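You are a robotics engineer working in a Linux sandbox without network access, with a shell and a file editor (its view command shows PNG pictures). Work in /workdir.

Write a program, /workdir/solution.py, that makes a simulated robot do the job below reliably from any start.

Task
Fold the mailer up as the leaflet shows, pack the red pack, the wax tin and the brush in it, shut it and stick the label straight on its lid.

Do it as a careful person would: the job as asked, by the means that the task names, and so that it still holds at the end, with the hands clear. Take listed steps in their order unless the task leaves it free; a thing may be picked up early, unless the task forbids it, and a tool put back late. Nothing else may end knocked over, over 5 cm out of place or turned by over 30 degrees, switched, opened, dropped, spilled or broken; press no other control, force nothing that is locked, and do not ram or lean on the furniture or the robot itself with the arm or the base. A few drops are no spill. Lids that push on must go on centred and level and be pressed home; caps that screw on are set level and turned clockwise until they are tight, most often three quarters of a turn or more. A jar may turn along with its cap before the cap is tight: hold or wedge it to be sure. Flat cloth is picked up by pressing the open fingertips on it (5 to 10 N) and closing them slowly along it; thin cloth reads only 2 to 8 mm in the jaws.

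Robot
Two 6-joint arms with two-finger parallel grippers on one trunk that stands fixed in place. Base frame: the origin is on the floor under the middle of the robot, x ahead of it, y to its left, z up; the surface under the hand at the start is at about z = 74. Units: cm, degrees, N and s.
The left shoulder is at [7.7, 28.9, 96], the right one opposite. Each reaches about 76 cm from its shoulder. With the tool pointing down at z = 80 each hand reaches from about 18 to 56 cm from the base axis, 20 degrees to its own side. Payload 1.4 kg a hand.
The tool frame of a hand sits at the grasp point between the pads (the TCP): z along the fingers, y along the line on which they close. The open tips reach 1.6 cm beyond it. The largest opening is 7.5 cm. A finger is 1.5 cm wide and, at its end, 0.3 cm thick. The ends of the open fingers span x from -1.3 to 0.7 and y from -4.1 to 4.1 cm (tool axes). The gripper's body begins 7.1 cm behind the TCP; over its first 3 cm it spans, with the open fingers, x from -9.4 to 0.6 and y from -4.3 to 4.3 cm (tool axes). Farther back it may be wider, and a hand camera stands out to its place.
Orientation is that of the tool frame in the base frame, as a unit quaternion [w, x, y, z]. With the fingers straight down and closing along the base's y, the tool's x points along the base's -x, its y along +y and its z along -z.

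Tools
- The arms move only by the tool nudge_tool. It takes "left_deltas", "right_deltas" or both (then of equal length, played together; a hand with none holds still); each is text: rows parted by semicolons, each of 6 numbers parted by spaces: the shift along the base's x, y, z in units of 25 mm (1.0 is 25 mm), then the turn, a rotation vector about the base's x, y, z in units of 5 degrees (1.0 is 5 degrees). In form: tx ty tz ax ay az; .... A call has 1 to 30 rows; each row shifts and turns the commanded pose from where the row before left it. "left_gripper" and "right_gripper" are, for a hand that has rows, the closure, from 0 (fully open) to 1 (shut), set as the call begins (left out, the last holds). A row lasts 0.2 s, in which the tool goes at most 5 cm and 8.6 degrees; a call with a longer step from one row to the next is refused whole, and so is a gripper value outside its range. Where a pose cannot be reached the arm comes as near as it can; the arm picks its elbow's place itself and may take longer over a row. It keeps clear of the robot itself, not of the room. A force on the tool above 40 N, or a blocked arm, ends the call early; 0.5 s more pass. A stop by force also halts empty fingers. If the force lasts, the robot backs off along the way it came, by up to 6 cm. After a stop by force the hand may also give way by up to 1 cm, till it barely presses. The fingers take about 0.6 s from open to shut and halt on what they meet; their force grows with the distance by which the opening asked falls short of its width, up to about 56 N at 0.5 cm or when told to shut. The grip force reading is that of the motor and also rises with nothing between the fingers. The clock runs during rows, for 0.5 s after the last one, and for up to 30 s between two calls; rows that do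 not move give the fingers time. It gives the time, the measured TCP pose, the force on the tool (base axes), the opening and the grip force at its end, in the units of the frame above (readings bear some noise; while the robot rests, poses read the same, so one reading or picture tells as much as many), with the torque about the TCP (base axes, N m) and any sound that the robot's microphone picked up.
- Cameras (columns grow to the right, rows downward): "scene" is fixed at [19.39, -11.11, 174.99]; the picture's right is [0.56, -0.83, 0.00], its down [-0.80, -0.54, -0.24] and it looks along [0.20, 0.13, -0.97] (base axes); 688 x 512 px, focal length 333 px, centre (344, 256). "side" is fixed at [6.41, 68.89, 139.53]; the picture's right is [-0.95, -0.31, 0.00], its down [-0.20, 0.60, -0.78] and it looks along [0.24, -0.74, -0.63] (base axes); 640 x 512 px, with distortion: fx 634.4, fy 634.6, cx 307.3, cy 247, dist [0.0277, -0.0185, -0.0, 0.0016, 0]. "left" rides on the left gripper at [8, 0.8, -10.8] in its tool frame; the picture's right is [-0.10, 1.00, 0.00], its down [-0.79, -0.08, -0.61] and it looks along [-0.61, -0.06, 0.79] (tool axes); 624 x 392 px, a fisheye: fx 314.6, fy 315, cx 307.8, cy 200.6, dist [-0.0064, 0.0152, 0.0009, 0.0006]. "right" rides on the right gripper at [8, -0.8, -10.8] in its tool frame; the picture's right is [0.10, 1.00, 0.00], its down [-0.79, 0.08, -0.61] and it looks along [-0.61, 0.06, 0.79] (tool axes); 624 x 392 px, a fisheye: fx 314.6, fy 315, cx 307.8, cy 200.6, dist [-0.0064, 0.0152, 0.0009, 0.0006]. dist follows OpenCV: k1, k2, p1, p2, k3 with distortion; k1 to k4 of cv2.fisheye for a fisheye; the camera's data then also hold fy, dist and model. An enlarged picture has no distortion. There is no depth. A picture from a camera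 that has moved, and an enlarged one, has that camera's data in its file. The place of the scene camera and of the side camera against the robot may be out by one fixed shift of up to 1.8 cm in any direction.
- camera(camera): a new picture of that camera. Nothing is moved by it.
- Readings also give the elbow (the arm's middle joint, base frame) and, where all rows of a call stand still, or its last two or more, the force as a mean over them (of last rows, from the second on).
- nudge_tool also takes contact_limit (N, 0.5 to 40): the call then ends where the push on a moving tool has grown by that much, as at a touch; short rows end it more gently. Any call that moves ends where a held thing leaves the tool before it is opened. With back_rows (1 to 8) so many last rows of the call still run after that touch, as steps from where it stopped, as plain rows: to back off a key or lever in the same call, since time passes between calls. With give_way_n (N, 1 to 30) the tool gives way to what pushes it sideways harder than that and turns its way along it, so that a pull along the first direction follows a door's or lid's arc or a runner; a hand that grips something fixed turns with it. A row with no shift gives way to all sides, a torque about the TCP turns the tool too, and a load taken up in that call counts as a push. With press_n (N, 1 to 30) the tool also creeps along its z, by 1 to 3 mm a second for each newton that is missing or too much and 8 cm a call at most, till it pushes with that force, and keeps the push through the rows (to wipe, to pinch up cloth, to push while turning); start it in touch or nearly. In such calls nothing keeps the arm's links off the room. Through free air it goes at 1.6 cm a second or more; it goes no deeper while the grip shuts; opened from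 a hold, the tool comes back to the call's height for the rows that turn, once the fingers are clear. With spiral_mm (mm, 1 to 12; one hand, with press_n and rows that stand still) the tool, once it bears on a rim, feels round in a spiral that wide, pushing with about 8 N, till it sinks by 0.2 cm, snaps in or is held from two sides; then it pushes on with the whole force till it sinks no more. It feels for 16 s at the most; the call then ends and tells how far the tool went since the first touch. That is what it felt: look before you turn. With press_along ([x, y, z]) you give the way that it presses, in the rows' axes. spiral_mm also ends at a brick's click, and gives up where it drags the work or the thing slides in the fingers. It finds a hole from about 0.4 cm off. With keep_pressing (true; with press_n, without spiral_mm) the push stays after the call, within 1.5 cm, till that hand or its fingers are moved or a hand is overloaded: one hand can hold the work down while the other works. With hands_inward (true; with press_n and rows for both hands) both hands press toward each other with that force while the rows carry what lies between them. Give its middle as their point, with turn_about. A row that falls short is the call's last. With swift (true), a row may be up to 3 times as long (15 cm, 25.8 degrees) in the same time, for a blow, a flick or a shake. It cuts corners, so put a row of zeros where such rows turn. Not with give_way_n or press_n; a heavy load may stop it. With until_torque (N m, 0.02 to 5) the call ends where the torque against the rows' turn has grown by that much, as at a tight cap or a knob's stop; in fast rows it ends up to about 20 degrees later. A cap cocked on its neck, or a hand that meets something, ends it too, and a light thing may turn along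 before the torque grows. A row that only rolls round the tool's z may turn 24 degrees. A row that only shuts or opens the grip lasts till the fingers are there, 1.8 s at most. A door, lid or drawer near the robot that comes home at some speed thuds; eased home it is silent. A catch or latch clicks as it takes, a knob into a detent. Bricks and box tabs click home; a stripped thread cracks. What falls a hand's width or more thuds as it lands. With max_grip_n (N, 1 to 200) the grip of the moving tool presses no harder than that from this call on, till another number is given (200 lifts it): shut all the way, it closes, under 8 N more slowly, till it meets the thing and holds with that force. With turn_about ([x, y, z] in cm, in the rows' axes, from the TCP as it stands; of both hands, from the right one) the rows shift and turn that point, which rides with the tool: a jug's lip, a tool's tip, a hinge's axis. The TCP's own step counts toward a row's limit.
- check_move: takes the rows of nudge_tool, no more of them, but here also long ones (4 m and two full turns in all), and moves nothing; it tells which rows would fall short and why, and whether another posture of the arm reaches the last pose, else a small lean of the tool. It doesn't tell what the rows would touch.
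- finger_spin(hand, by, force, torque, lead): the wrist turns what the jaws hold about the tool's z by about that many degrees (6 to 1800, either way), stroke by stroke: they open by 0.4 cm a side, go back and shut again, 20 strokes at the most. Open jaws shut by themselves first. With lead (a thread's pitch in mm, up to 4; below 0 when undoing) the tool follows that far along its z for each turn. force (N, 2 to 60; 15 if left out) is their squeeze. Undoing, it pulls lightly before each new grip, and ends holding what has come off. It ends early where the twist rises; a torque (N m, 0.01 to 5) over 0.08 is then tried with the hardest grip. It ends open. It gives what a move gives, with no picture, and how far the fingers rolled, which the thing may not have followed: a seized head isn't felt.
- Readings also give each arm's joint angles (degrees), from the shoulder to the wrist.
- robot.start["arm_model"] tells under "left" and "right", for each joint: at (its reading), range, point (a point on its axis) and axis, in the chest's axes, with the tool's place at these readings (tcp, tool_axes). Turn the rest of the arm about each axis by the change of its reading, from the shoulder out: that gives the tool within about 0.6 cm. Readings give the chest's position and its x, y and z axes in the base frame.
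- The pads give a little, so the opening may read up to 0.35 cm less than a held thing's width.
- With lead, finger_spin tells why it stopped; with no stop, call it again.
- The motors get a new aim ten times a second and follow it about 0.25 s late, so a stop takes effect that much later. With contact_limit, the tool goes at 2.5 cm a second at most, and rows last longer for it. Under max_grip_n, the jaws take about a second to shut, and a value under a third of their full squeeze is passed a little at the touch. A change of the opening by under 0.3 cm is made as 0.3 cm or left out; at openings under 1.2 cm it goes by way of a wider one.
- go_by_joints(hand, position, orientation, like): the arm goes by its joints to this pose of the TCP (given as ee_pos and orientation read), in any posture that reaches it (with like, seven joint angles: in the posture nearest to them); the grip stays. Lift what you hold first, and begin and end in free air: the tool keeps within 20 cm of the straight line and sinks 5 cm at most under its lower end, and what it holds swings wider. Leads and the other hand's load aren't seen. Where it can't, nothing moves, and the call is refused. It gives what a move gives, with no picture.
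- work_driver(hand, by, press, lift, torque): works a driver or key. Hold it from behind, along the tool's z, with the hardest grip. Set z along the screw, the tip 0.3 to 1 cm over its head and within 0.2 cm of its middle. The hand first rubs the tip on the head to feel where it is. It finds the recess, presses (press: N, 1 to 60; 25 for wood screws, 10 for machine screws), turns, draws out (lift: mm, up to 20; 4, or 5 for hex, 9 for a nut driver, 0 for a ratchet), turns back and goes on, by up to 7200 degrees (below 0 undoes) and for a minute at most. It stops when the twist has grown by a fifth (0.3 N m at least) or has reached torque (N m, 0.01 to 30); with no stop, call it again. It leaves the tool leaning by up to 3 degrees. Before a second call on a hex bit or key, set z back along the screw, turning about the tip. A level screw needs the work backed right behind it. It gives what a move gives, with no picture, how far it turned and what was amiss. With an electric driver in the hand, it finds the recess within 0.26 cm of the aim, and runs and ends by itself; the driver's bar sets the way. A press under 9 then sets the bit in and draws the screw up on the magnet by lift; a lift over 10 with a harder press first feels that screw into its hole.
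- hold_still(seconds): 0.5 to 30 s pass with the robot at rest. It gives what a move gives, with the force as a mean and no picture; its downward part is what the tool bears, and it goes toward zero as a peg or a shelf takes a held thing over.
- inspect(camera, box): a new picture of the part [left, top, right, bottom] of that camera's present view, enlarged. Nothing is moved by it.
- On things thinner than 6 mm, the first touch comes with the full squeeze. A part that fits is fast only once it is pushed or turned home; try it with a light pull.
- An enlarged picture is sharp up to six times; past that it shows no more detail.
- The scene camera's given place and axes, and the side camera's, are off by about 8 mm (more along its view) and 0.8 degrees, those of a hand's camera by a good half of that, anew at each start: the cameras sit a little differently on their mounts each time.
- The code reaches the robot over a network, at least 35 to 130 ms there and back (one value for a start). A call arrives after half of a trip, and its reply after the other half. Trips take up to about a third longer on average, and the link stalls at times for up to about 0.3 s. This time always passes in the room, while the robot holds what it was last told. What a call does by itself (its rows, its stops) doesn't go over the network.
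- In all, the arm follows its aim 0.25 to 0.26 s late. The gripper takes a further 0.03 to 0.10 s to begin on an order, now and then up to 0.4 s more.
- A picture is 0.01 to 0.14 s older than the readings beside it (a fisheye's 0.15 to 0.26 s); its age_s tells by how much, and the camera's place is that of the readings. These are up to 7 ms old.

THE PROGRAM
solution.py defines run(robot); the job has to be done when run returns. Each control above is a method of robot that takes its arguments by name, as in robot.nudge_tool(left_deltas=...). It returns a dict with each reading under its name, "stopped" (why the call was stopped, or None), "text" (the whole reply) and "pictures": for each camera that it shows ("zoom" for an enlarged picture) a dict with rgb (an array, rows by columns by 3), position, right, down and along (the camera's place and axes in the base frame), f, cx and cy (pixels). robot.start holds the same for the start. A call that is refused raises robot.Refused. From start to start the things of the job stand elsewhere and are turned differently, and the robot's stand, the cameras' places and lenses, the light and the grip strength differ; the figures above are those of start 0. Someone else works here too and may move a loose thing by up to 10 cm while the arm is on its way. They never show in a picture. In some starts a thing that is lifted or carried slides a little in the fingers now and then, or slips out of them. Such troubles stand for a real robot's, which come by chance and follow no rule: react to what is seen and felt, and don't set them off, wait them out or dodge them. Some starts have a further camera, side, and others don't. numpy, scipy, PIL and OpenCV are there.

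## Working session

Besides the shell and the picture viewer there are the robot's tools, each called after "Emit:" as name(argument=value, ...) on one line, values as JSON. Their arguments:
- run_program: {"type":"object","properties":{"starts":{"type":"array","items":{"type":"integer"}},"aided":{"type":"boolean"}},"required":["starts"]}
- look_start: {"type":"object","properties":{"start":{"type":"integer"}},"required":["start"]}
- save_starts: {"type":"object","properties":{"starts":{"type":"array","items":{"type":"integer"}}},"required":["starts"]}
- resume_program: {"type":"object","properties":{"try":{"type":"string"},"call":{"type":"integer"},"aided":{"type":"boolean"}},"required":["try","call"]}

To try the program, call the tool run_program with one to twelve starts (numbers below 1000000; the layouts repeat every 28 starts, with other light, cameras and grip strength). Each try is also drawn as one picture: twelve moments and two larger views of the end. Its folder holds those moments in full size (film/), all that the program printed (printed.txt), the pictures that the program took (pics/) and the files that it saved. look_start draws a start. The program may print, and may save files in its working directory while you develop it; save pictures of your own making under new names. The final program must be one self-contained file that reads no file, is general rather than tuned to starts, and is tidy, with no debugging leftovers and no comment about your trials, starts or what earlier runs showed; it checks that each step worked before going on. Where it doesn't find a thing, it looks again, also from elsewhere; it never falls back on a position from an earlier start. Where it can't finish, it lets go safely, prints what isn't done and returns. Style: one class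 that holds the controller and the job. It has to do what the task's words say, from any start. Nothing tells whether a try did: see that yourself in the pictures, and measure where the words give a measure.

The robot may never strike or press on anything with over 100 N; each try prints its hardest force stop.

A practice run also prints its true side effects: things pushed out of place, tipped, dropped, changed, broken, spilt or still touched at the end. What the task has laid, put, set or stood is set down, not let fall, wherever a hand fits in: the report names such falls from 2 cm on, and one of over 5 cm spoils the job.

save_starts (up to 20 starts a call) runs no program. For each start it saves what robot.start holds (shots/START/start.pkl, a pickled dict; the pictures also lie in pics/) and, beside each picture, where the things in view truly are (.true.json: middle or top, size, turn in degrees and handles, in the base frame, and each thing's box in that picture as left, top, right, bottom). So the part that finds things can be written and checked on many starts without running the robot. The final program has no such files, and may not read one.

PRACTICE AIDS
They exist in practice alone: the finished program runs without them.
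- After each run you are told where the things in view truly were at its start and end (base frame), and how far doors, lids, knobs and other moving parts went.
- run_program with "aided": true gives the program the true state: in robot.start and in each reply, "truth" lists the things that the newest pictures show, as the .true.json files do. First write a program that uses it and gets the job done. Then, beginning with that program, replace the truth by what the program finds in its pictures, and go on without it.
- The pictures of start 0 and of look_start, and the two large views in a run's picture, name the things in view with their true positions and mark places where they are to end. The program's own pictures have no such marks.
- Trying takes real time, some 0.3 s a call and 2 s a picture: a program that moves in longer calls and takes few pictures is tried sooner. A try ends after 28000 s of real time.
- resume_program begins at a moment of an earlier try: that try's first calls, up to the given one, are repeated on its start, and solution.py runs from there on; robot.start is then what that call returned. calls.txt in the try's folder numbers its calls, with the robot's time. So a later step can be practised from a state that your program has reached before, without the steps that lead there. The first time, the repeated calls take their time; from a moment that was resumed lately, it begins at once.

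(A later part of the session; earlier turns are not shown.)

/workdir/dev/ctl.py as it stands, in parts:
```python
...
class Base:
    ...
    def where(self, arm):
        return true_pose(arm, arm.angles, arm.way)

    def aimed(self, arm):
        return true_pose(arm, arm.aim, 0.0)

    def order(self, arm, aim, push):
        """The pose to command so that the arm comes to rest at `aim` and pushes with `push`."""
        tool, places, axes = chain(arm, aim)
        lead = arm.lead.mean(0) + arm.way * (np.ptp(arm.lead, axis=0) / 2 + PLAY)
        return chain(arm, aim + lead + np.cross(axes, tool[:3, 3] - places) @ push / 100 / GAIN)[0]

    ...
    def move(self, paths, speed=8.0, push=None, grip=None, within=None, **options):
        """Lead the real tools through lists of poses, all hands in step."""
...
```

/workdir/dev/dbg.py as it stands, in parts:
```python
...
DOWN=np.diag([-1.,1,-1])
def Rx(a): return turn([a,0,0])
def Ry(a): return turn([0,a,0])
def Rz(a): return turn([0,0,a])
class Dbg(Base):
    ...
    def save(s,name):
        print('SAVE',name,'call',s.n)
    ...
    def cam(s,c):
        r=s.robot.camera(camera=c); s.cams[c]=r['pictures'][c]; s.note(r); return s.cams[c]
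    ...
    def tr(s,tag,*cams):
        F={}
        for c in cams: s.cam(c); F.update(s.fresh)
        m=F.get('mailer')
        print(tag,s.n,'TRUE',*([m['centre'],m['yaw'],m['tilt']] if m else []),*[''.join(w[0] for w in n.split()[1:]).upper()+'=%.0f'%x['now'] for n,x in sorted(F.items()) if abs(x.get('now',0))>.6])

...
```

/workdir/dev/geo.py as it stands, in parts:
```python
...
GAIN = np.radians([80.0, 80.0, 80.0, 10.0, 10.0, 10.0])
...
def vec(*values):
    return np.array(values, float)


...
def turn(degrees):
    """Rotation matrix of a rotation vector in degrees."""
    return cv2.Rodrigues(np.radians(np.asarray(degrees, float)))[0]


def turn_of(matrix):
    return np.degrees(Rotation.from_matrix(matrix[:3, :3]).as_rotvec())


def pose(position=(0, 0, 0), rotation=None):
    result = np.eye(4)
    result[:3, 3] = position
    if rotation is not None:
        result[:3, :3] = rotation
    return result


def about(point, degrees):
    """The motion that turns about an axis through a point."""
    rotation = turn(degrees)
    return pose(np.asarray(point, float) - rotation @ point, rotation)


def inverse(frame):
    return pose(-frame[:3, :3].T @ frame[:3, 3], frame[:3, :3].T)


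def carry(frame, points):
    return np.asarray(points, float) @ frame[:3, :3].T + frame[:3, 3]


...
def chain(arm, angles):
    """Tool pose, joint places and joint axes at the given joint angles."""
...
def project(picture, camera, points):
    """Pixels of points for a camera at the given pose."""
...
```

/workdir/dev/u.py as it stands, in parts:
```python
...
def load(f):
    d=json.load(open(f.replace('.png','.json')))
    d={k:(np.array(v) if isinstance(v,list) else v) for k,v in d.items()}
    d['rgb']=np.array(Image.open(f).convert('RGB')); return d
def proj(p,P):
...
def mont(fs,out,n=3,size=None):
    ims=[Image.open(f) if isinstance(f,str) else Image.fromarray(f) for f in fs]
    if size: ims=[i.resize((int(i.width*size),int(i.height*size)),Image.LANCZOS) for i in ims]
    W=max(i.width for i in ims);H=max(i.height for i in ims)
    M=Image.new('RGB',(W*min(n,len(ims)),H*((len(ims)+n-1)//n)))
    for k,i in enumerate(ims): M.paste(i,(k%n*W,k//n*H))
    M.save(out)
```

View /workdir/tmp/a.png

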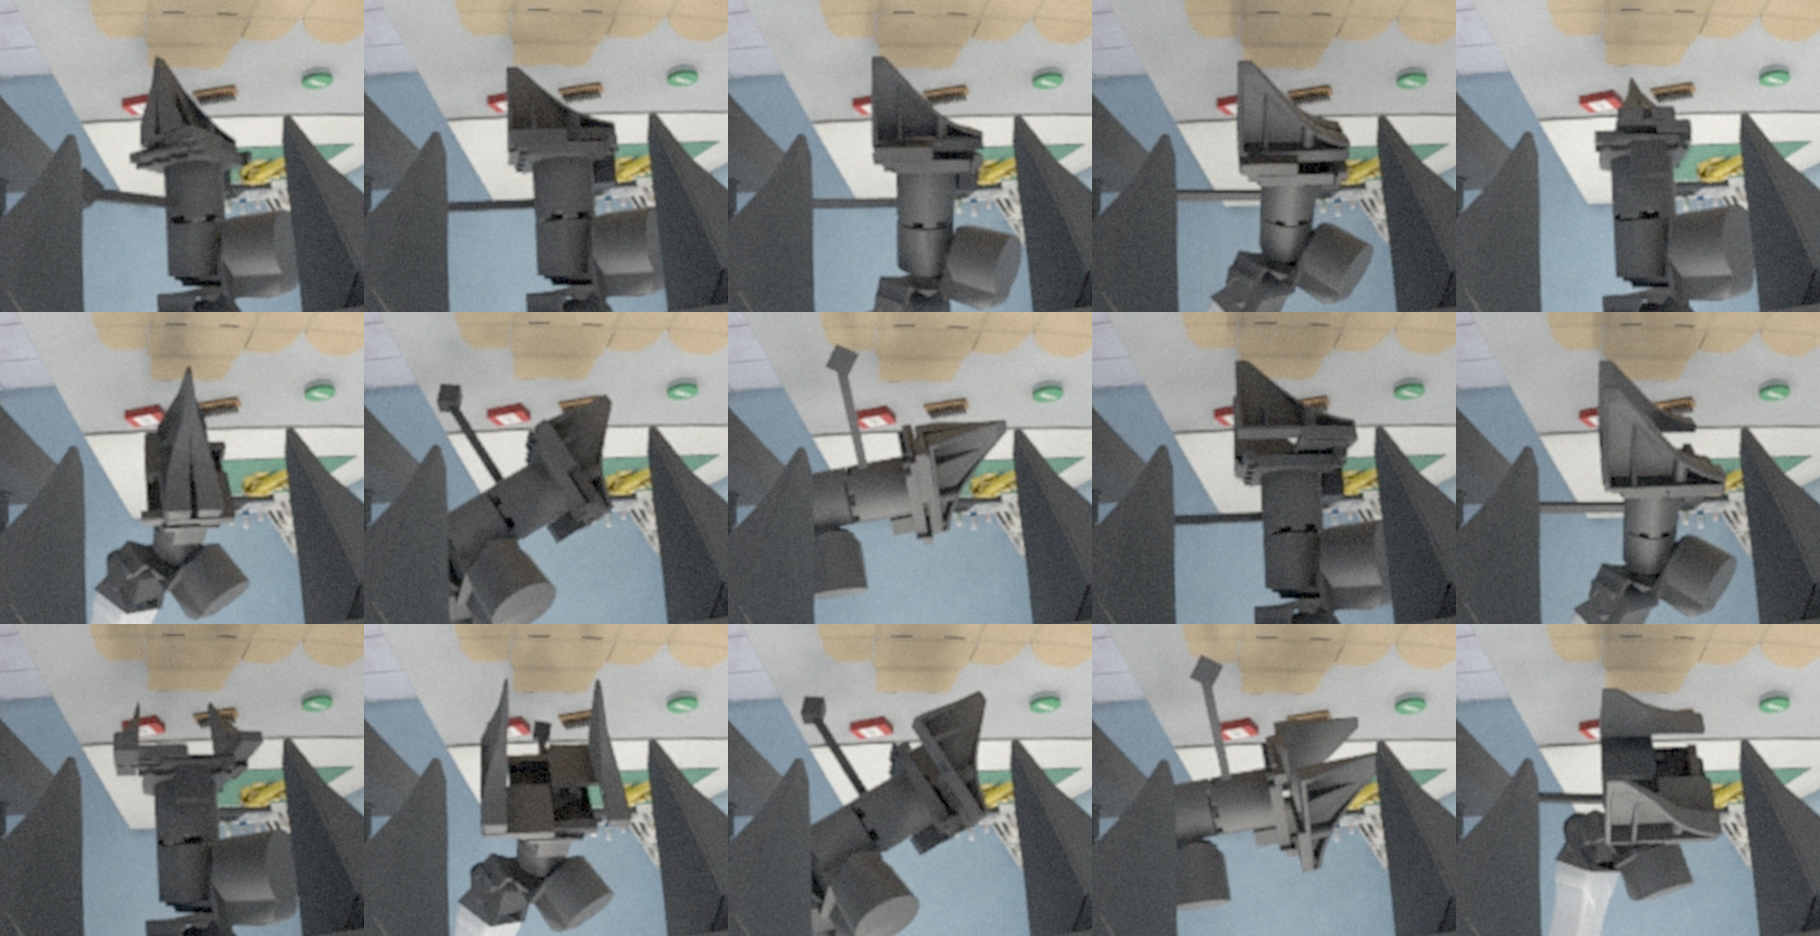

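```bash
cd /workdir/dev; cat > g2.py <<'EOF'
from geo import *; from u import mont; import pickle
L=pickle.load(open('/workdir/runs/018_start3/log.pkl','rb'))
xs=np.arange(-13,12,.25);ys=np.arange(-10,10,.25);zs=np.arange(-22,4,.25)
G=np.stack(np.meshgrid(xs,ys,zs,indexing='ij'),-1)
for w0 in(0,7.5):
    out=np.zeros(G.shape[:3],int)
    for p,C,w in L:
        if abs(w-w0)>1: continue
        m=cv2.GaussianBlur(p['rgb'].max(2),(0,0),.6).astype(float); q=project(p,C,G)
        out+=ndimage.map_coordinates(m,[q[...,1],q[...,0]],order=1)>95
    V=out<2
    print('w',w0)
    for k in range(len(zs)-1,-1,-3):
        s=V[:,:,k]&(xs<3.5)[:,None]; c=V[:,:,k]&(xs>4)[:,None]
        if s.any(): print(zs[k],'x',xs[s.any(1)][[0,-1]],'y',ys[s.any(0)][[0,-1]],*(['cam',xs[c.any(1)][[0,-1]],ys[c.any(0)][[0,-1]]] if c.any() else []))
EOF
python3 g2.py; python3 - <<'EOF'
import json,glob,numpy as np
for s in range(28):
    T={}
    for f in glob.glob('/workdir/shots/%d/pics/*.true.json'%s):
        d=json.load(open(f)); d=d if isinstance(d,list) else d.get('things',d)
        for t in d: T[t['name']]=t
    m=T['mailer']; a=np.radians(m['yaw']+90); R=np.array([[np.cos(a),np.sin(a)],[-np.sin(a),np.cos(a)]])
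    o='%2d (%.0f,%.0f) %.0f'%(s,*m['centre'][:2],m['yaw']+90)
    for n in('label','red pack','wax tin','brush'):
        if n in T: o+=' %s(%.0f,%.0f)'%(n[0],*(R@(np.array(T[n]['centre'][:2])-m['centre'][:2])))+('%.0f'%(T[n]['yaw']-m['yaw']) if n=='label' else '')
    print(o)
EOF
```

```text
w 0
0.75 x [-1.    0.25] y [-0.25  0.25]
0.0 x [-1.75  0.5 ] y [-0.5  0.5]
-0.75 x [-2.5  0.5] y [-0.75  0.5 ]
-1.5 x [-3.25  0.5 ] y [-4.25  1.25]
-2.25 x [-4.25  0.75] y [-3.    2.25]
-3.0 x [-5.25  0.5 ] y [-2.75  3.75]
-3.75 x [-5.75  0.5 ] y [-2.    5.25]
-4.5 x [-7.   0.5] y [-2.75  2.75]
-5.25 x [-9.   0.5] y [-3.25  3.5 ]
-6.0 x [-9.5  0.5] y [-8.75  3.5 ]
-6.75 x [-9.5  0.5] y [-6.   3.5]
-7.5 x [-9.75  0.5 ] y [-6.  4.]
-8.25 x [-9.25  0.25] y [-4.5  4. ]
-9.0 x [-9.5 -1. ] y [-5.    3.75]
-9.75 x [-9.5  -1.75] y [-5.25  3.5 ]
-10.5 x [-9.25 -1.75] y [-4.75  3.25]
-11.25 x [-7.25 -1.75] y [-5.5  3. ] cam [ 7.5  10.75] [-2.75  0.75]
-12.0 x [-7.    3.25] y [-4.5   3.25] cam [ 4.25 11.25] [-4.5   1.75]
-12.75 x [-7.25  3.25] y [-3.    2.75] cam [ 4.25 10.25] [-4.25  2.  ]
-13.5 x [-7.   -1.75] y [-2.75  2.75] cam [8.   8.75] [-1.75 -0.25]
-14.25 x [-8.   -1.75] y [-3.75  2.75]
-15.0 x [-8.5  -1.75] y [-6.    2.75]
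-15.75 x [-8.75 -1.75] y [-7.    2.75]
-16.5 x [-10.75  -1.75] y [-7.5   2.75]
-17.25 x [-13.   -1.5] y [-7.5   3.25]
-18.0 x [-12.75  -1.5 ] y [-7.75  3.25]
-18.75 x [-12.5   -1.75] y [-7.75  2.75]
-19.5 x [-12.25  -2.  ] y [-7.25  1.75]
-20.25 x [-12.5  -3.5] y [-7.5   4.25]
-21.0 x [-13.   -0.5] y [-6.75  5.5 ]
-21.75 x [-12.25   0.25] y [-7.5  4.5] cam [8.25 8.25] [1.75 2.  ]
w 7.5
0.75 x [-1.25  0.5 ] y [-4.25  4.  ]
0.0 x [-1.75  0.5 ] y [-4.5   4.25]
-0.75 x [-2.5  0.5] y [-4.5  4.5]
-1.5 x [-3.25  0.5 ] y [-4.75  5.  ]
-2.25 x [-4.   0.5] y [-5.25  5.5 ]
-3.0 x [-5.25  0.5 ] y [-5.5  6. ]
-3.75 x [-6.   0.5] y [-5.75  6.  ]
-4.5 x [-7.5   0.75] y [-6.25  6.25]
-5.25 x [-8.75  0.75] y [-8.75  6.25]
-6.0 x [-9.5  0.5] y [-9.  6.]
-6.75 x [-9.5  0.5] y [-9.  6.]
-7.5 x [-9.5  0.5] y [-7.  6.]
-8.25 x [-9.5   0.25] y [-5.25  6.25]
-9.0 x [-9.5 -1. ] y [-7.75  5.  ]
-9.75 x [-9.5  -1.75] y [-6.5  3.5]
-10.5 x [-9.25 -1.75] y [-4.75  3.5 ]
-11.25 x [-7.25 -1.75] y [-7.25  3.5 ] cam [7.5 9. ] [-2.    0.25]
-12.0 x [-7.    3.25] y [-4.75  3.75] cam [ 4.25 11.5 ] [-4.5   1.25]
-12.75 x [-7.    3.25] y [-3.75  2.75] cam [ 4.25 10.  ] [-3.5   1.75]
-13.5 x [-7.25 -1.75] y [-4.25  2.75] cam [8.  8.5] [-1.75 -0.25]
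-14.25 x [-8.   -1.75] y [-4.25  2.75]
-15.0 x [-8.75 -1.75] y [-6.25  2.75]
-15.75 x [-13.    -1.75] y [-7.5   3.25]
-16.5 x [-13.    -1.75] y [-7.5  3.5]
-17.25 x [-13.    -1.75] y [-7.5   3.25]
-18.0 x [-12.75  -1.5 ] y [-7.5   3.25]
-18.75 x [-12.5   -1.75] y [-7.75  2.75]
-19.5 x [-12.    -2.25] y [-7.5  2. ]
-20.25 x [-12.75  -3.25] y [-7.5   4.25]
-21.0 x [-13.    -0.25] y [-6.75  5.75]
-21.75 x [-12.25   0.5 ] y [-7.25  4.75] cam [8.25 8.25] [2. 2.]
 0 (31,3) 8 l(11,29)-6 r(-13,-26) w(-1,-30) b(20,-22)
 1 (27,-5) -31 l(3,29)31 r(14,-27) w(24,-26) b(33,-11)
 2 (25,12) -23 l(4,28)52 r(16,-25) w(30,-26) b(25,-18)
 3 (42,9) -4 l(-1,29)29 r(-6,-35) w(20,-24) b(6,-31)
 4 (39,8) 16 l(14,29)-50 r(3,-31) w(-18,-27) b(11,-41)
 5 (29,11) -4 l(3,34)7 r(1,-34) w(12,-31) b(24,-21)
 6 (43,4) -25 l(-2,31)42 r(12,-39) w(30,-21) b(22,-26)
 7 (27,12) 21 l(24,17)2 r(-12,-27) w(11,-23) b(-1,-31)
 8 (31,-2) 5 l(5,33)-6 r(8,-35) w(-9,-34) b(16,-27)
 9 (28,9) 27 l(10,26)-7 r(1,-32) w(-16,-30) b(2,-43)
10 (38,3) -7 l(-9,36)-10 r(13,-32) w(23,-21) b(-6,-37)
11 (41,4) 1 l(-1,35)2 r(-5,-30) w(14,-22) b(4,-30)
12 (36,-1) -6 l(15,37)23 r(21,-33) w(3,-30) b(31,-14)
13 (38,2) 27 l(30,19)9 r(-14,-26) w(-3,-33) b(9,-36)
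14 (27,16) -21 l(-7,32)54 r(36,-24) w(17,-25) b(24,-19)
15 (34,-0) 4 l(11,31)-9 r(7,-28) w(15,-23) b(25,-21)
16 (37,-3) 5 l(10,36)16 r(14,-32) w(2,-29) b(3,-37)
17 (33,17) 17 l(21,23)-19 r(-0,-35) w(11,-24) b(7,-39)
18 (22,-3) -10 l(12,33)45 r(23,-16) w(13,-24) b(23,-28)
19 (30,10) -20 l(-16,31)25 r(-0,-32) w(26,-16) b(15,-30)
20 (38,14) -6 l(7,31)15 r(7,-37) w(-9,-31) b(17,-22)
21 (38,9) -26 l(-2,31)19 r(28,-21) w(12,-27) b(3,-34)
22 (31,9) 7 l(11,30)-9 r(12,-23) w(7,-33) b(33,-24)
23 (29,5) 34 l(17,26)-23 r(-17,-29) w(11,-26) b(4,-35)
24 (30,1) 4 l(21,36)28 r(9,-28) w(17,-23) b(31,-18)
25 (27,4) -13 l(7,32)-10 r(7,-30) w(28,-18) b(16,-41)
26 (33,-1) 22 l(33,26)-41 r(-15,-24) w(23,-21) b(14,-20)
27 (23,-1) -12 l(12,30)30 r(18,-24) w(36,-21) b(30,-13)
```

```bash
cd /workdir/dev; python3 -c "
from u import *
mont(['/workdir/shots/%d/pics/000_%s.png'%(s,c) for c in('side','scene') for s in (18,27,2,7)],'/workdir/tmp/a.png',4,.7)"
```

```text
(no output)
```

View /workdir/tmp/a.png

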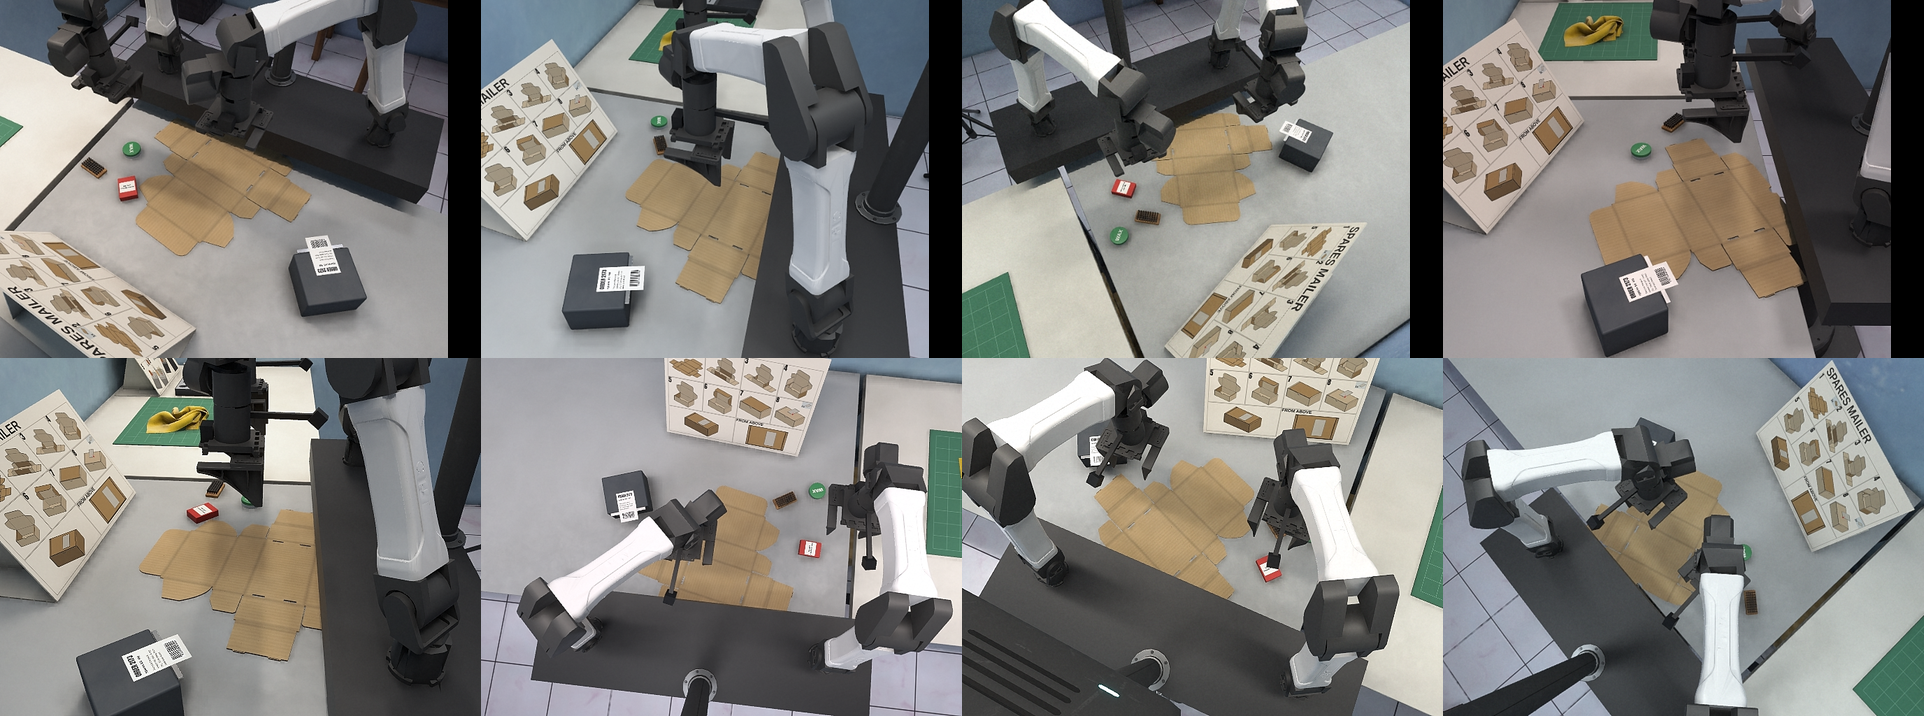

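```bash
cd /workdir/dev; cat > lay.py <<'EOF'
import json,glob,numpy as np
def truth(s):
    T={}
    for f in glob.glob('/workdir/shots/%d/pics/*.true.json'%s):
        d=json.load(open(f)); d=d if isinstance(d,list) else d.get('things',d)
        for t in d: T[t['name']]=t
    return T
EOF
python3 - <<'EOF'
import sys; sys.path.insert(0,'/workdir/dev')
from u import *; from lay import *
from scipy.optimize import least_squares
p=load('/workdir/shots/3/pics/000_scene.png')
q=np.array([(52.5,80),(576,101),(66.7,101),(568,124)])
f=lambda a:(proj(p,[(a[0],-a[1],a[2]),(a[0],a[1],a[2]),(a[0],-a[1],a[3]),(a[0],a[1],a[3])])-q).ravel()
for z in(86,89,92):
    r=least_squares(lambda a:f([a[0],a[1],z,a[2]]),[14,35,82]); print(z,r.x.round(1),np.abs(r.fun).max().round(1))
print(p['position'])
for s in range(28):
    T=truth(s); print(s,[(n,T[n]['centre'][:2],T[n]['yaw']) for n in T if 'leaf' in n or 'instr' in n],end='; ')
T=truth(3); print([n for n in T if 'mailer' not in n]); print(T.get('label feeder'),T['label'])
EOF
```

```text
86 [16.4 42.7 79.2] 11.8
89 [18.2 41.2 82.2] 14.1
92 [20.  39.8 85.3] 16.5
[ 70.55  10.4  172.64]
0 []; 1 []; 2 []; 3 []; 4 []; 5 []; 6 []; 7 []; 8 []; 9 []; 10 []; 11 []; 12 []; 13 []; 14 []; 15 []; 16 []; 17 []; 18 []; 19 []; 20 []; 21 []; 22 []; 23 []; 24 []; 25 []; 26 []; 27 []; ['red pack', 'wax tin', 'brush', 'label']
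None {'name': 'label', 'centre': [43.4, 37.8, 81.5], 'size': [5.0, 8.5, 0.0], 'yaw': -65.0, 'tilt': 0, 'foot_top_z': [81.4, 81.6], 'box': [462, 136, 500, 197]}
```

```bash
cd /workdir/dev; cat > ortho.py <<'EOF'
from u import *; from lay import *
import sys
xs=np.arange(90,0,-.36); ys=np.arange(62,-50,-.36)
G=np.stack(np.meshgrid(xs,ys,[74.],indexing='ij'),-1)[:,:,0]
ims=[]
for s in range(28):
    best=np.zeros(G.shape[:2]+(3,),np.uint8)
    for c in('side','scene'):
        p=load('/workdir/shots/%d/pics/000_%s.png'%(s,c)); q=proj(p,G).astype(np.float32)
        im=cv2.remap(p['rgb'],q[...,0],q[...,1],cv2.INTER_LINEAR)
        m=(im.max(2)>95)|(best.max(2)<95) ; best[m]=im[m]
    cv2.putText(best,str(s),(3,22),0,.8,(255,255,0),2)
    for x in(15,40,70): cv2.line(best,(0,int((90-x)/.36)),(400,int((90-x)/.36)),(0,255,255),1)
    ims.append(best)
mont(ims,'/workdir/tmp/a.png',6)
EOF
python3 ortho.py; python3 - <<'EOF'
import sys; sys.path.insert(0,'/workdir/dev')
from u import *
from scipy import ndimage as N
ps=[load('/workdir/shots/%d/pics/000_%s.png'%(s,c)) for s in range(28) for c in('side','scene')]
xs=np.arange(10,22,.25);zs=np.arange(76,96,.25);ys=np.r_[-38:-33:1.,-20:20:1.,33:38:1.]
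G=np.stack(np.meshgrid(xs,ys,zs,indexing='ij'),-1); S=0
for p in ps:
    g=N.gaussian_gradient_magnitude(np.log(p['rgb'].mean(2)+10),2.5); q=proj(p,G)
    S=S+np.median(np.minimum(N.map_coordinates(g,[q[...,1],q[...,0]],order=1),.08),1)
for i,j in np.argwhere((S==N.maximum_filter(S,9))&(S>S.max()*.5)): print(xs[i],zs[j],S[i,j])
EOF
```

```text
16.25 79.0 2.1134782240332317
16.25 80.25 2.102330553932918
16.75 76.0 2.0094106702208387
16.75 86.25 1.9983900384396065
17.75 93.25 1.1899898372535633
18.0 95.75 1.1487671158821395
20.0 80.25 1.1868901523418571
```

View /workdir/tmp/a.png

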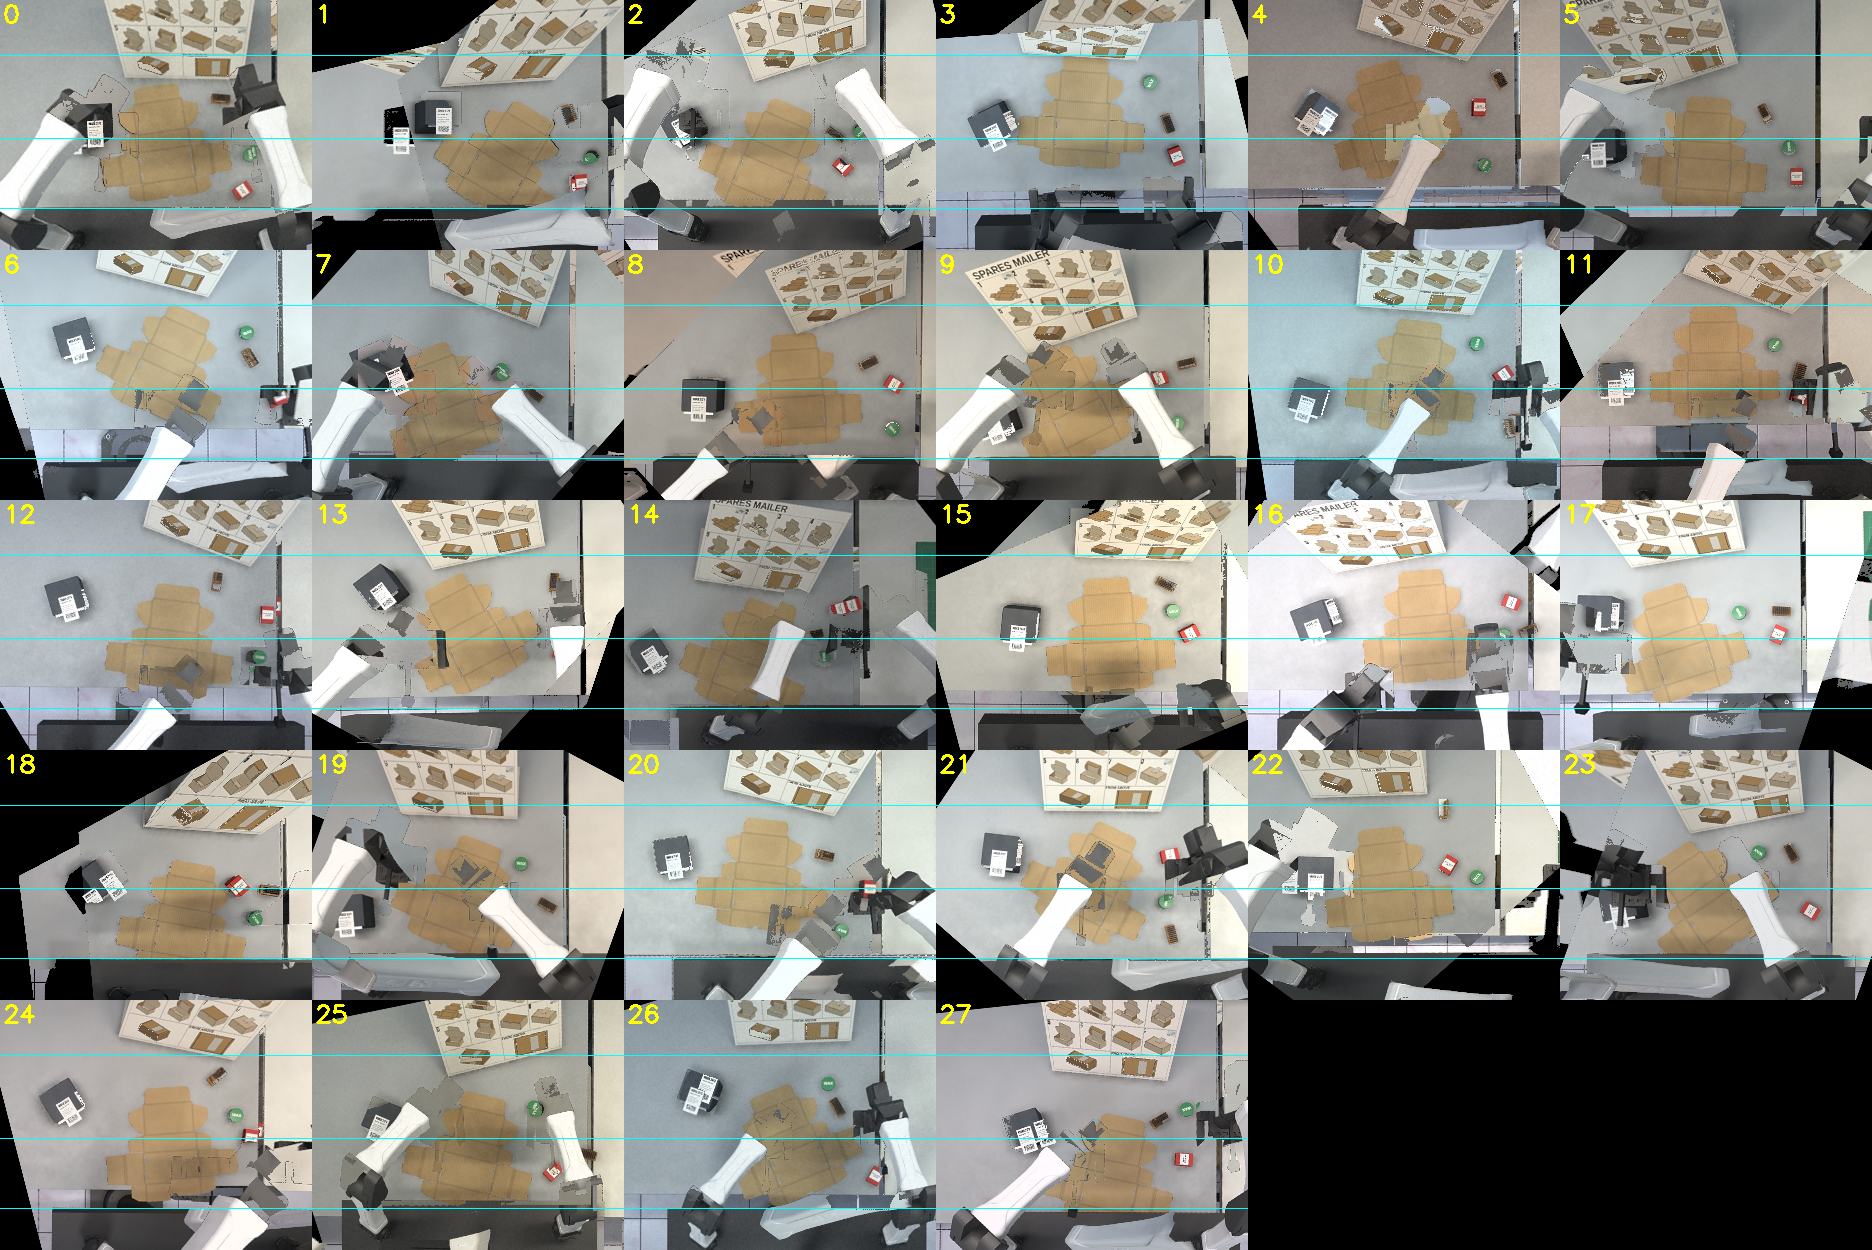

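```bash
cd /workdir/dev; cat > prim.py <<'EOF'
TIP=(-.25,0,1.55)
def O(arm,yaw=0,pitch=0,roll=0): return Rz(-arm.side*yaw)@Rx(-arm.side*roll)@Ry(-pitch)@DOWN
def cs(a): return np.cos(np.radians(a)),np.sin(np.radians(a))
UP=vec(0,0,1)
class X(Dbg):
    def P(s,p,R,tip=TIP): return s.T(p,R,tip)
    def go(s,arm,path,speed=12,push=None,grip=None,**k):
        s.move({arm.name:path},speed=speed,push=None if push is None else {arm.name:s.box[:3,:3]@np.array(push,float)},grip=None if grip is None else {arm.name:grip},**k)
    def jaws(s,arm,w,**k): s.move({arm.name:s.aimed(arm)},push={arm.name:arm.push},grip={arm.name:w},**{'rest':5,**k})
    def up(s,arm,dz=6): s.go(arm,pose((0,0,dz))@s.aimed(arm))
    def park(s,arm):
        s.up(arm,max(1,88-s.aimed(arm)[2,3])); s.go(arm,s.P((-4,arm.side*20,20),O(arm,60,35)),grip=0,max_grip_n=200)
    def see(s,tag,*c):
        s.tr(tag,*(c or ('side',))); s.box=s.true_box
    def hold(s,arm,p,R,h=9):
        s.go(arm,[s.P((*p,h),R),s.P((*p,1.5),R)],grip=0,max_grip_n=200); s.go(arm,s.P((*p,.5),R),push=(0,0,-10),speed=3)
    def pinch(s,arm,H,out,L,R,by=40):
        H,out=np.array(H,float),np.array(out,float); ax=np.cross(out,UP); w=min(7.5,L+1.2); k=-np.sign(R[:,1]@out)
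        R=turn(-ax*3.2)@R; ti=(.4,k*w/2,1.6); p=H-out*(w-L-.65)
        s.go(arm,[s.P(p+UP*9,R,ti),s.P(p+UP*1.2,R,ti)],grip=w,within=.2,max_grip_n=200)
        s.go(arm,s.P(p+UP*.2,R,ti),push=(0,0,-9),speed=3); s.jaws(arm,0,max_grip_n=4,rest=8); w1=arm.width
        P=s.where(arm); Q=carry(P,(.4,k*arm.width/2,1.6))
        s.go(arm,[about(Q,s.box[:3,:3]@ax*a)@P for a in np.linspace(0,by,9)[1:]],push=(0,0,-9),speed=5); s.tr('pinch %.2f %.2f'%(w1,arm.width),arm.name)
        s.jaws(arm,7.5,max_grip_n=200); s.go(arm,[pose((0,0,2))@s.aimed(arm),s.P(p+UP*5,R,ti)])
    def sweep(s,arm,H,out,L,R0,R1,a0=15,a1=175):
        H,out=np.array(H,float),np.array(out,float); mix=lambda t:turn(turn_of(R1@R0.T)*np.clip(t,0,1))@R0
        s.go(arm,[s.P(H+out*(L+1)+UP*z,R0) for z in(5,.6)],grip=0,within=.3,max_grip_n=200)
        path=[s.P(H+out*(L*cs(a)[0]-.9*(1-a/120))+UP*(.4+L*(cs(a)[1]-cs(a0)[1])*.85),mix((a-40)/60)) for a in np.linspace(a0,90,7)]
        r=L-1.5
        path+=[s.P(H+out*r*cs(a)[0]+UP*(.5+r*cs(a)[1]),R1) for a in np.linspace(105,a1,6)]
        s.go(arm,path,speed=5)
        if a1>170: s.go(arm,s.aimed(arm),push=(0,0,-4),rest=8)
        s.tr('swept',arm.name); s.go(arm,[s.P(H+out*x+UP*z,R1) for x,z in((-r*.7,r*.8),(0,r+.5),(1.5,L+2))])
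EOF
cat > mk.sh <<'EOF'
#!/bin/bash
cd /workdir/dev; cat geo.py ctl.py dbg.py prim.py $1 > ../solution.py
EOF
cat > e1.py <<'EOF'
def go(robot):
    b=X(robot); b.box=b.true_box; L,R=b.left,b.right
    b.park(L)
    b.pinch(R,(-5.65,-5,0),(-1,0,0),6.25,O(R,90,30)); b.see('p')
    b.go(R,b.P((-13,-6,6),O(R,90,30)))
    b.hold(L,(4,7),O(L,20,10,15))
    b.sweep(R,(-5.65,-6,0),(-1,0,0),6.25,O(R,90,30,-25),O(R,90,30,0)); b.see('front'); b.save('front')
    for a,o in((R,L),(L,R)):
        s=a.side; b.park(o)
        b.pinch(a,(8,s*9.5,0),(0,s,0),5.15,O(a,0,25)); b.see('p')
        b.go(a,b.P((8,s*15,6),O(a,0,25,25)))
        b.hold(o,(6,-s*7),O(o,20,20,15))
        b.sweep(a,(8.5,s*9.5,0),(0,s,0),5.15,O(a,0,25,35),O(a,0,25,5)); b.see('ear'); b.save('ear')
EOF
./mk.sh e1.py
```

```text
(no output)
```

Emit:
run_program(starts=[11,12], aided=true)

```text
start 11: the program ran to its end; ended at 25 s after 10 calls; force stops 0; side effects: so mailer is still touched; so mailer front is still touched; picture: runs/019_start11/film.png
truly, at the start (base frame, cm): mailer middle [40.7, 4.3, 74.1], turned -89.0 degrees; red pack middle [36.5, -25.7, 74.8], turned -16.0 degrees; mailer inside top [41.1, 4.3, 74.3], turned -89.0 degrees; wax tin middle [55.3, -17.1, 74.8], turned 142.0 degrees; brush middle [45.2, -26.0, 74.9], turned 73.0 degrees; label middle [39.4, 39.2, 81.5], turned -87.0 degrees; mailer right inner wall middle [40.9, -15.6, 74.1], turned to 0.0 degrees (shut 90.0, open 0.0); mailer left front ear middle [31.9, 16.2, 74.1], turned to -0.0 degrees (shut 90.0, open 0.0); mailer front wall middle [31.9, 4.2, 74.1], turned to 0.0 degrees (shut 90.0, open 0.0); mailer right wall top middle [40.8, -12.2, 74.1], turned to 0.0 degrees (shut 90.0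, open 0.0); mailer right outer wall middle [40.8, -8.7, 74.1], turned to -0.0 degrees (shut 90.0, open 0.0); mailer right front ear middle [32.1, -7.8, 74.1], turned to -0.0 degrees (shut 90.0, open 0.0); mailer left outer wall middle [40.5, 17.3, 74.1], turned to -0.0 degrees (shut 90.0, open 0.0); mailer left wall top middle [40.5, 20.8, 74.1], turned to 0.0 degrees (shut 90.0, open 0.0); mailer left inner wall middle [40.5, 24.2, 74.1], turned to 0.0 degrees (shut 90.0, open 0.0); mailer right back ear middle [49.5, -7.6, 74.1], turned to 0.0 degrees (shut 90.0, open 0.0)
truly, at the end (base frame, cm): mailer middle [40.2, 4.2, 74.2], turned -90.0 degrees; red pack middle [36.5, -25.7, 74.8], turned -16.0 degrees; mailer inside top [40.6, 4.2, 74.3], turned -90.0 degrees; wax tin middle [55.3, -17.1, 74.8], turned 142.0 degrees; brush middle [45.2, -26.0, 74.9], turned 73.0 degrees; label middle [39.4, 39.2, 81.5], turned -87.0 degrees; mailer front wall middle [31.5, 4.2, 74.2], turned to 0.0 degrees (shut 90.0, open 0.0); mailer right front ear middle [31.6, -7.8, 74.2], turned to 0.0 degrees (shut 90.0, open 0.0); mailer right outer wall middle [40.3, -8.8, 74.2], turned to 0.0 degrees (shut 90.0, open 0.0); mailer right wall top middle [40.3, -12.3, 74.2], turned to 0.0 degrees (shut 90.0, open 0.0); mailer right inner wall middle [40.3, -15.7, 74.2], turned to 0.0 degrees (shut 90.0, open 0.0); mailer right back ear middle [48.9, -7.7, 74.2], turned to 0.0 degrees (shut 90.0, open 0.0); mailer back wall middle [49.0, 4.3, 74.2], turned to -0.0 degrees (shut 90.0, open 0.0); mailer left front ear middle [31.5, 16.2, 74.2], turned to 0.0 degrees (shut 90.0, open 0.0); mailer left outer wall middle [40.2, 17.2, 74.2], turned to 0.0 degrees (shut 90.0, open 0.0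); mailer left inner wall middle [40.2, 24.1, 74.2], turned to -0.0 degrees (shut 90.0, open 0.0)
truly, parts that move: mailer right inner wall turns from 90 (shut) to 0 (open) degrees: 0 at the start, 0 to 0 on the way, 0 at the end; mailer left front ear turns from 90 (shut) to 0 (open) degrees: -0 at the start, -0 to -0 on the way, 0 at the end; mailer front wall turns from 90 (shut) to 0 (open) degrees: 0 at the start, 0 to 0 on the way, 0 at the end; mailer right wall top turns from 90 (shut) to 0 (open) degrees: 0 at the start, 0 to 0 on the way, 0 at the end; mailer right outer wall turns from 90 (shut) to 0 (open) degrees: -0 at the start, -0 to -0 on the way, 0 at the end; mailer right front ear turns from 90 (shut) to 0 (open) degrees: -0 at the start, -0 to -0 on the way, 0 at the end; mailer left outer wall turns from 90 (shut) to 0 (open) degrees: -0 at the start, -0 to -0 on the way, 0 at the end; mailer left wall top turns from 90 (shut) to 0 (open) degrees: 0 at the start, 0 to 0 on the way, 0 at the end
pinch 7.22 2.77 9 TRUE [40.2, 4.2, 74.2] -90.0 0
TROUBLE right hand out of reach, approached as far as the arm can row 1 (row 1: the arm can't take that pose from this posture; short by 0.0 cm and 3.0 degrees)

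start 12: the program ran to its end; ended at 25 s after 11 calls; force stops 0; side effects: so mailer is still touched; so mailer front is still touched; picture: runs/019_start12/film.png
truly, at the start (base frame, cm): mailer middle [35.5, -0.6, 74.1], turned -96.0 degrees; red pack middle [53.3, -36.0, 74.8], turned 87.0 degrees; mailer inside top [35.8, -0.6, 74.3], turned -96.0 degrees; wax tin middle [35.0, -30.6, 74.8], turned 83.0 degrees; brush middle [65.3, -17.8, 74.9], turned 82.0 degrees; label middle [54.4, 34.5, 81.5], turned -73.0 degrees; mailer front wall middle [26.7, 0.4, 74.1], turned to -0.0 degrees (shut 90.0, open 0.0); mailer left front ear middle [28.2, 12.3, 74.1], turned to -0.0 degrees (shut 90.0, open 0.0); mailer right inner wall middle [33.2, -20.4, 74.1], turned to 0.0 degrees (shut 90.0, open 0.0); mailer right wall top middle [33.6, -17.0, 74.1], turned to 0.0 degrees (shut 90.0, open 0.0); mailer left outer wall middle [36.9, 12.4, 74.1], turned to -0.0 degrees (shut 90.0, open 0.0); mailer right outer wall middle [34.0, -13.5, 74.1], turned to -0.0 degrees (shut 90.0, open 0.0); mailer left wall top middle [37.3, 15.8, 74.1], turned to 0.0 degrees (shut 90.0, open 0.0); mailer right front ear middle [25.5, -11.5, 74.1], turned to -0.0 degrees (shut 90.0, open 0.0); mailer right back ear middle [42.7, -13.5, 74.1], turned to 0.0 degrees (shut 90.0, open 0.0); mailer left inner wall middle [37.7, 19.2, 74.1], turned to 0.0 degrees (shut 90.0, open 0.0)
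truly, at the end (base frame, cm): mailer middle [35.2, -0.6, 74.2], turned -97.0 degrees; red pack middle [53.3, -36.0, 74.8], turned 87.0 degrees; mailer inside top [35.6, -0.7, 74.3], turned -97.0 degrees; wax tin middle [35.0, -30.6, 74.8], turned 83.0 degrees; brush middle [65.3, -17.8, 74.9], turned 82.0 degrees; label middle [54.4, 34.5, 81.5], turned -73.0 degrees; mailer right front ear middle [25.1, -11.4, 74.2], turned to 0.0 degrees (shut 90.0, open 0.0); mailer front wall middle [26.5, 0.5, 74.2], turned to 0.0 degrees (shut 90.0, open 0.0); mailer right outer wall middle [33.6, -13.5, 74.2], turned to 0.0 degrees (shut 90.0, open 0.0); mailer right wall top middle [33.1, -17.0, 74.2], turned to -0.0 degrees (shut 90.0, open 0.0); mailer right inner wall middle [32.7, -20.4, 74.2], turned to 0.0 degrees (shut 90.0, open 0.0); mailer right back ear middle [42.3, -13.6, 74.2], turned to 0.0 degrees (shut 90.0, open 0.0); mailer back wall middle [43.9, -1.7, 74.2], turned to -0.0 degrees (shut 90.0, open 0.0); mailer left front ear middle [28.1, 12.4, 74.2], turned to 0.0 degrees (shut 90.0, open 0.0); mailer left outer wall middle [36.8, 12.3, 74.2], turned to 0.0 degrees (shut 90.0, open 0.0); mailer left inner wall middle [37.7, 19.1, 74.2], turned to -0.0 degrees (shut 90.0, open 0.0)
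truly, parts that move: mailer front wall turns from 90 (shut) to 0 (open) degrees: -0 at the start, -0 to 0.2 on the way, 0 at the end; mailer left front ear turns from 90 (shut) to 0 (open) degrees: -0 at the start, -0 to -0 on the way, 0 at the end; mailer right inner wall turns from 90 (shut) to 0 (open) degrees: 0 at the start, 0 to 0 on the way, 0 at the end; mailer right wall top turns from 90 (shut) to 0 (open) degrees: 0 at the start, 0 to 0 on the way, -0 at the end; mailer left outer wall turns from 90 (shut) to 0 (open) degrees: -0 at the start, -0 to -0 on the way, 0 at the end; mailer right outer wall turns from 90 (shut) to 0 (open) degrees: -0 at the start, -0 to -0 on the way, 0 at the end; mailer left wall top turns from 90 (shut) to 0 (open) degrees: 0 at the start, 0 to 0 on the way, 0 at the end; mailer right front ear turns from 90 (shut) to 0 (open) degrees: -0 at the start, -0 to -0 on the way, 0 at the end
pinch 6.12 2.87 10 TRUE [35.2, -0.6, 74.2] -97.0 0
TROUBLE right hand out of reach, approached as far as the arm can row 1 (row 1: the arm can't take that pose from this posture; short by 0.0 cm and 3.0 degrees)
```

```bash
cd /workdir/dev; python3 - <<'EOF'
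s=open('ctl.py').read()
s=s.replace("""        return chain(arm, aim + lead + np.cross(axes, tool[:3, 3] - places) @ push / 100 / GAIN)[0]""","""        angles = aim + lead + np.cross(axes, tool[:3, 3] - places) @ push / 100 / GAIN
        return chain(arm, np.clip(angles, arm.limits[:, 0] - 0.5, arm.limits[:, 1] + 0.5))[0]""")
open('ctl.py','w').write(s)
EOF
cat > e1.py <<'EOF'
def go(robot):
    s=X(robot); s.box=s.true_box; L,arm=s.left,s.right
    s.park(L)
    def test(tag,H,out,L,R,tilt=3.2,N=4,F=9,name='mailer front wall'):
        H,out=np.array(H,float),np.array(out,float); ax=np.cross(out,UP); w=min(7.5,L+1.2); k=-np.sign(R[:,1]@out)
        R=turn(-ax*tilt)@R; ti=(.4,k*w/2,1.6); p=H-out*(w-L-.55); o=tag
        def rep():
            P=inverse(s.box)@s.where(arm); a,b=carry(P,(.4,k*arm.width/2,1.6)),carry(P,(.4,-k*arm.width/2,1.6))
            return ' |w%.2f zi%.2f zo%.2f r%.2f'%(arm.width,a[2],b[2],(b-H)@out)
        s.go(arm,[s.P(p+UP*3,R,ti),s.P(p+UP*1.2,R,ti)],grip=w,within=.2,max_grip_n=200)
        s.go(arm,s.P(p+UP*.2,R,ti),push=(0,0,-F),speed=3); o+=rep(); s.jaws(arm,0,max_grip_n=N,rest=10); o+=rep()
        P=s.where(arm); Q=carry(P,(.4,k*arm.width/2,1.6))
        for aa in([2,4,6],[10,14,18]):
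            s.go(arm,[about(Q,s.box[:3,:3]@ax*a)@P for a in aa],push=(0,0,-F),speed=4); s.cam(arm.name)
            o+=' |%s w%.2f'%(s.fresh.get(name,{}).get('now'),arm.width)
        print(o); s.jaws(arm,7.5,max_grip_n=200); s.up(arm,2); s.cam(arm.name); s.box=s.true_box
    s.go(arm,s.P((-9,-5,10),O(arm,90,0)))
    for pitch,tilt,N in[(0,3.2,4),(0,2.4,4),(0,4,4),(0,3.2,7),(0,3.2,2),(12,3.2,4),(25,3.2,4),(-8,3.2,4)]:
        try: test('%d %.1f %d'%(pitch,tilt,N),(-5.65,-5,0),(-1,0,0),6.25,O(arm,90,pitch),tilt,N)
        except Trouble as e: print(e); s.jaws(arm,7.5,max_grip_n=200); s.go(arm,s.P((-9,-5,4),O(arm,90,10)))
EOF
./mk.sh e1.py
```

```text
(no output)
```

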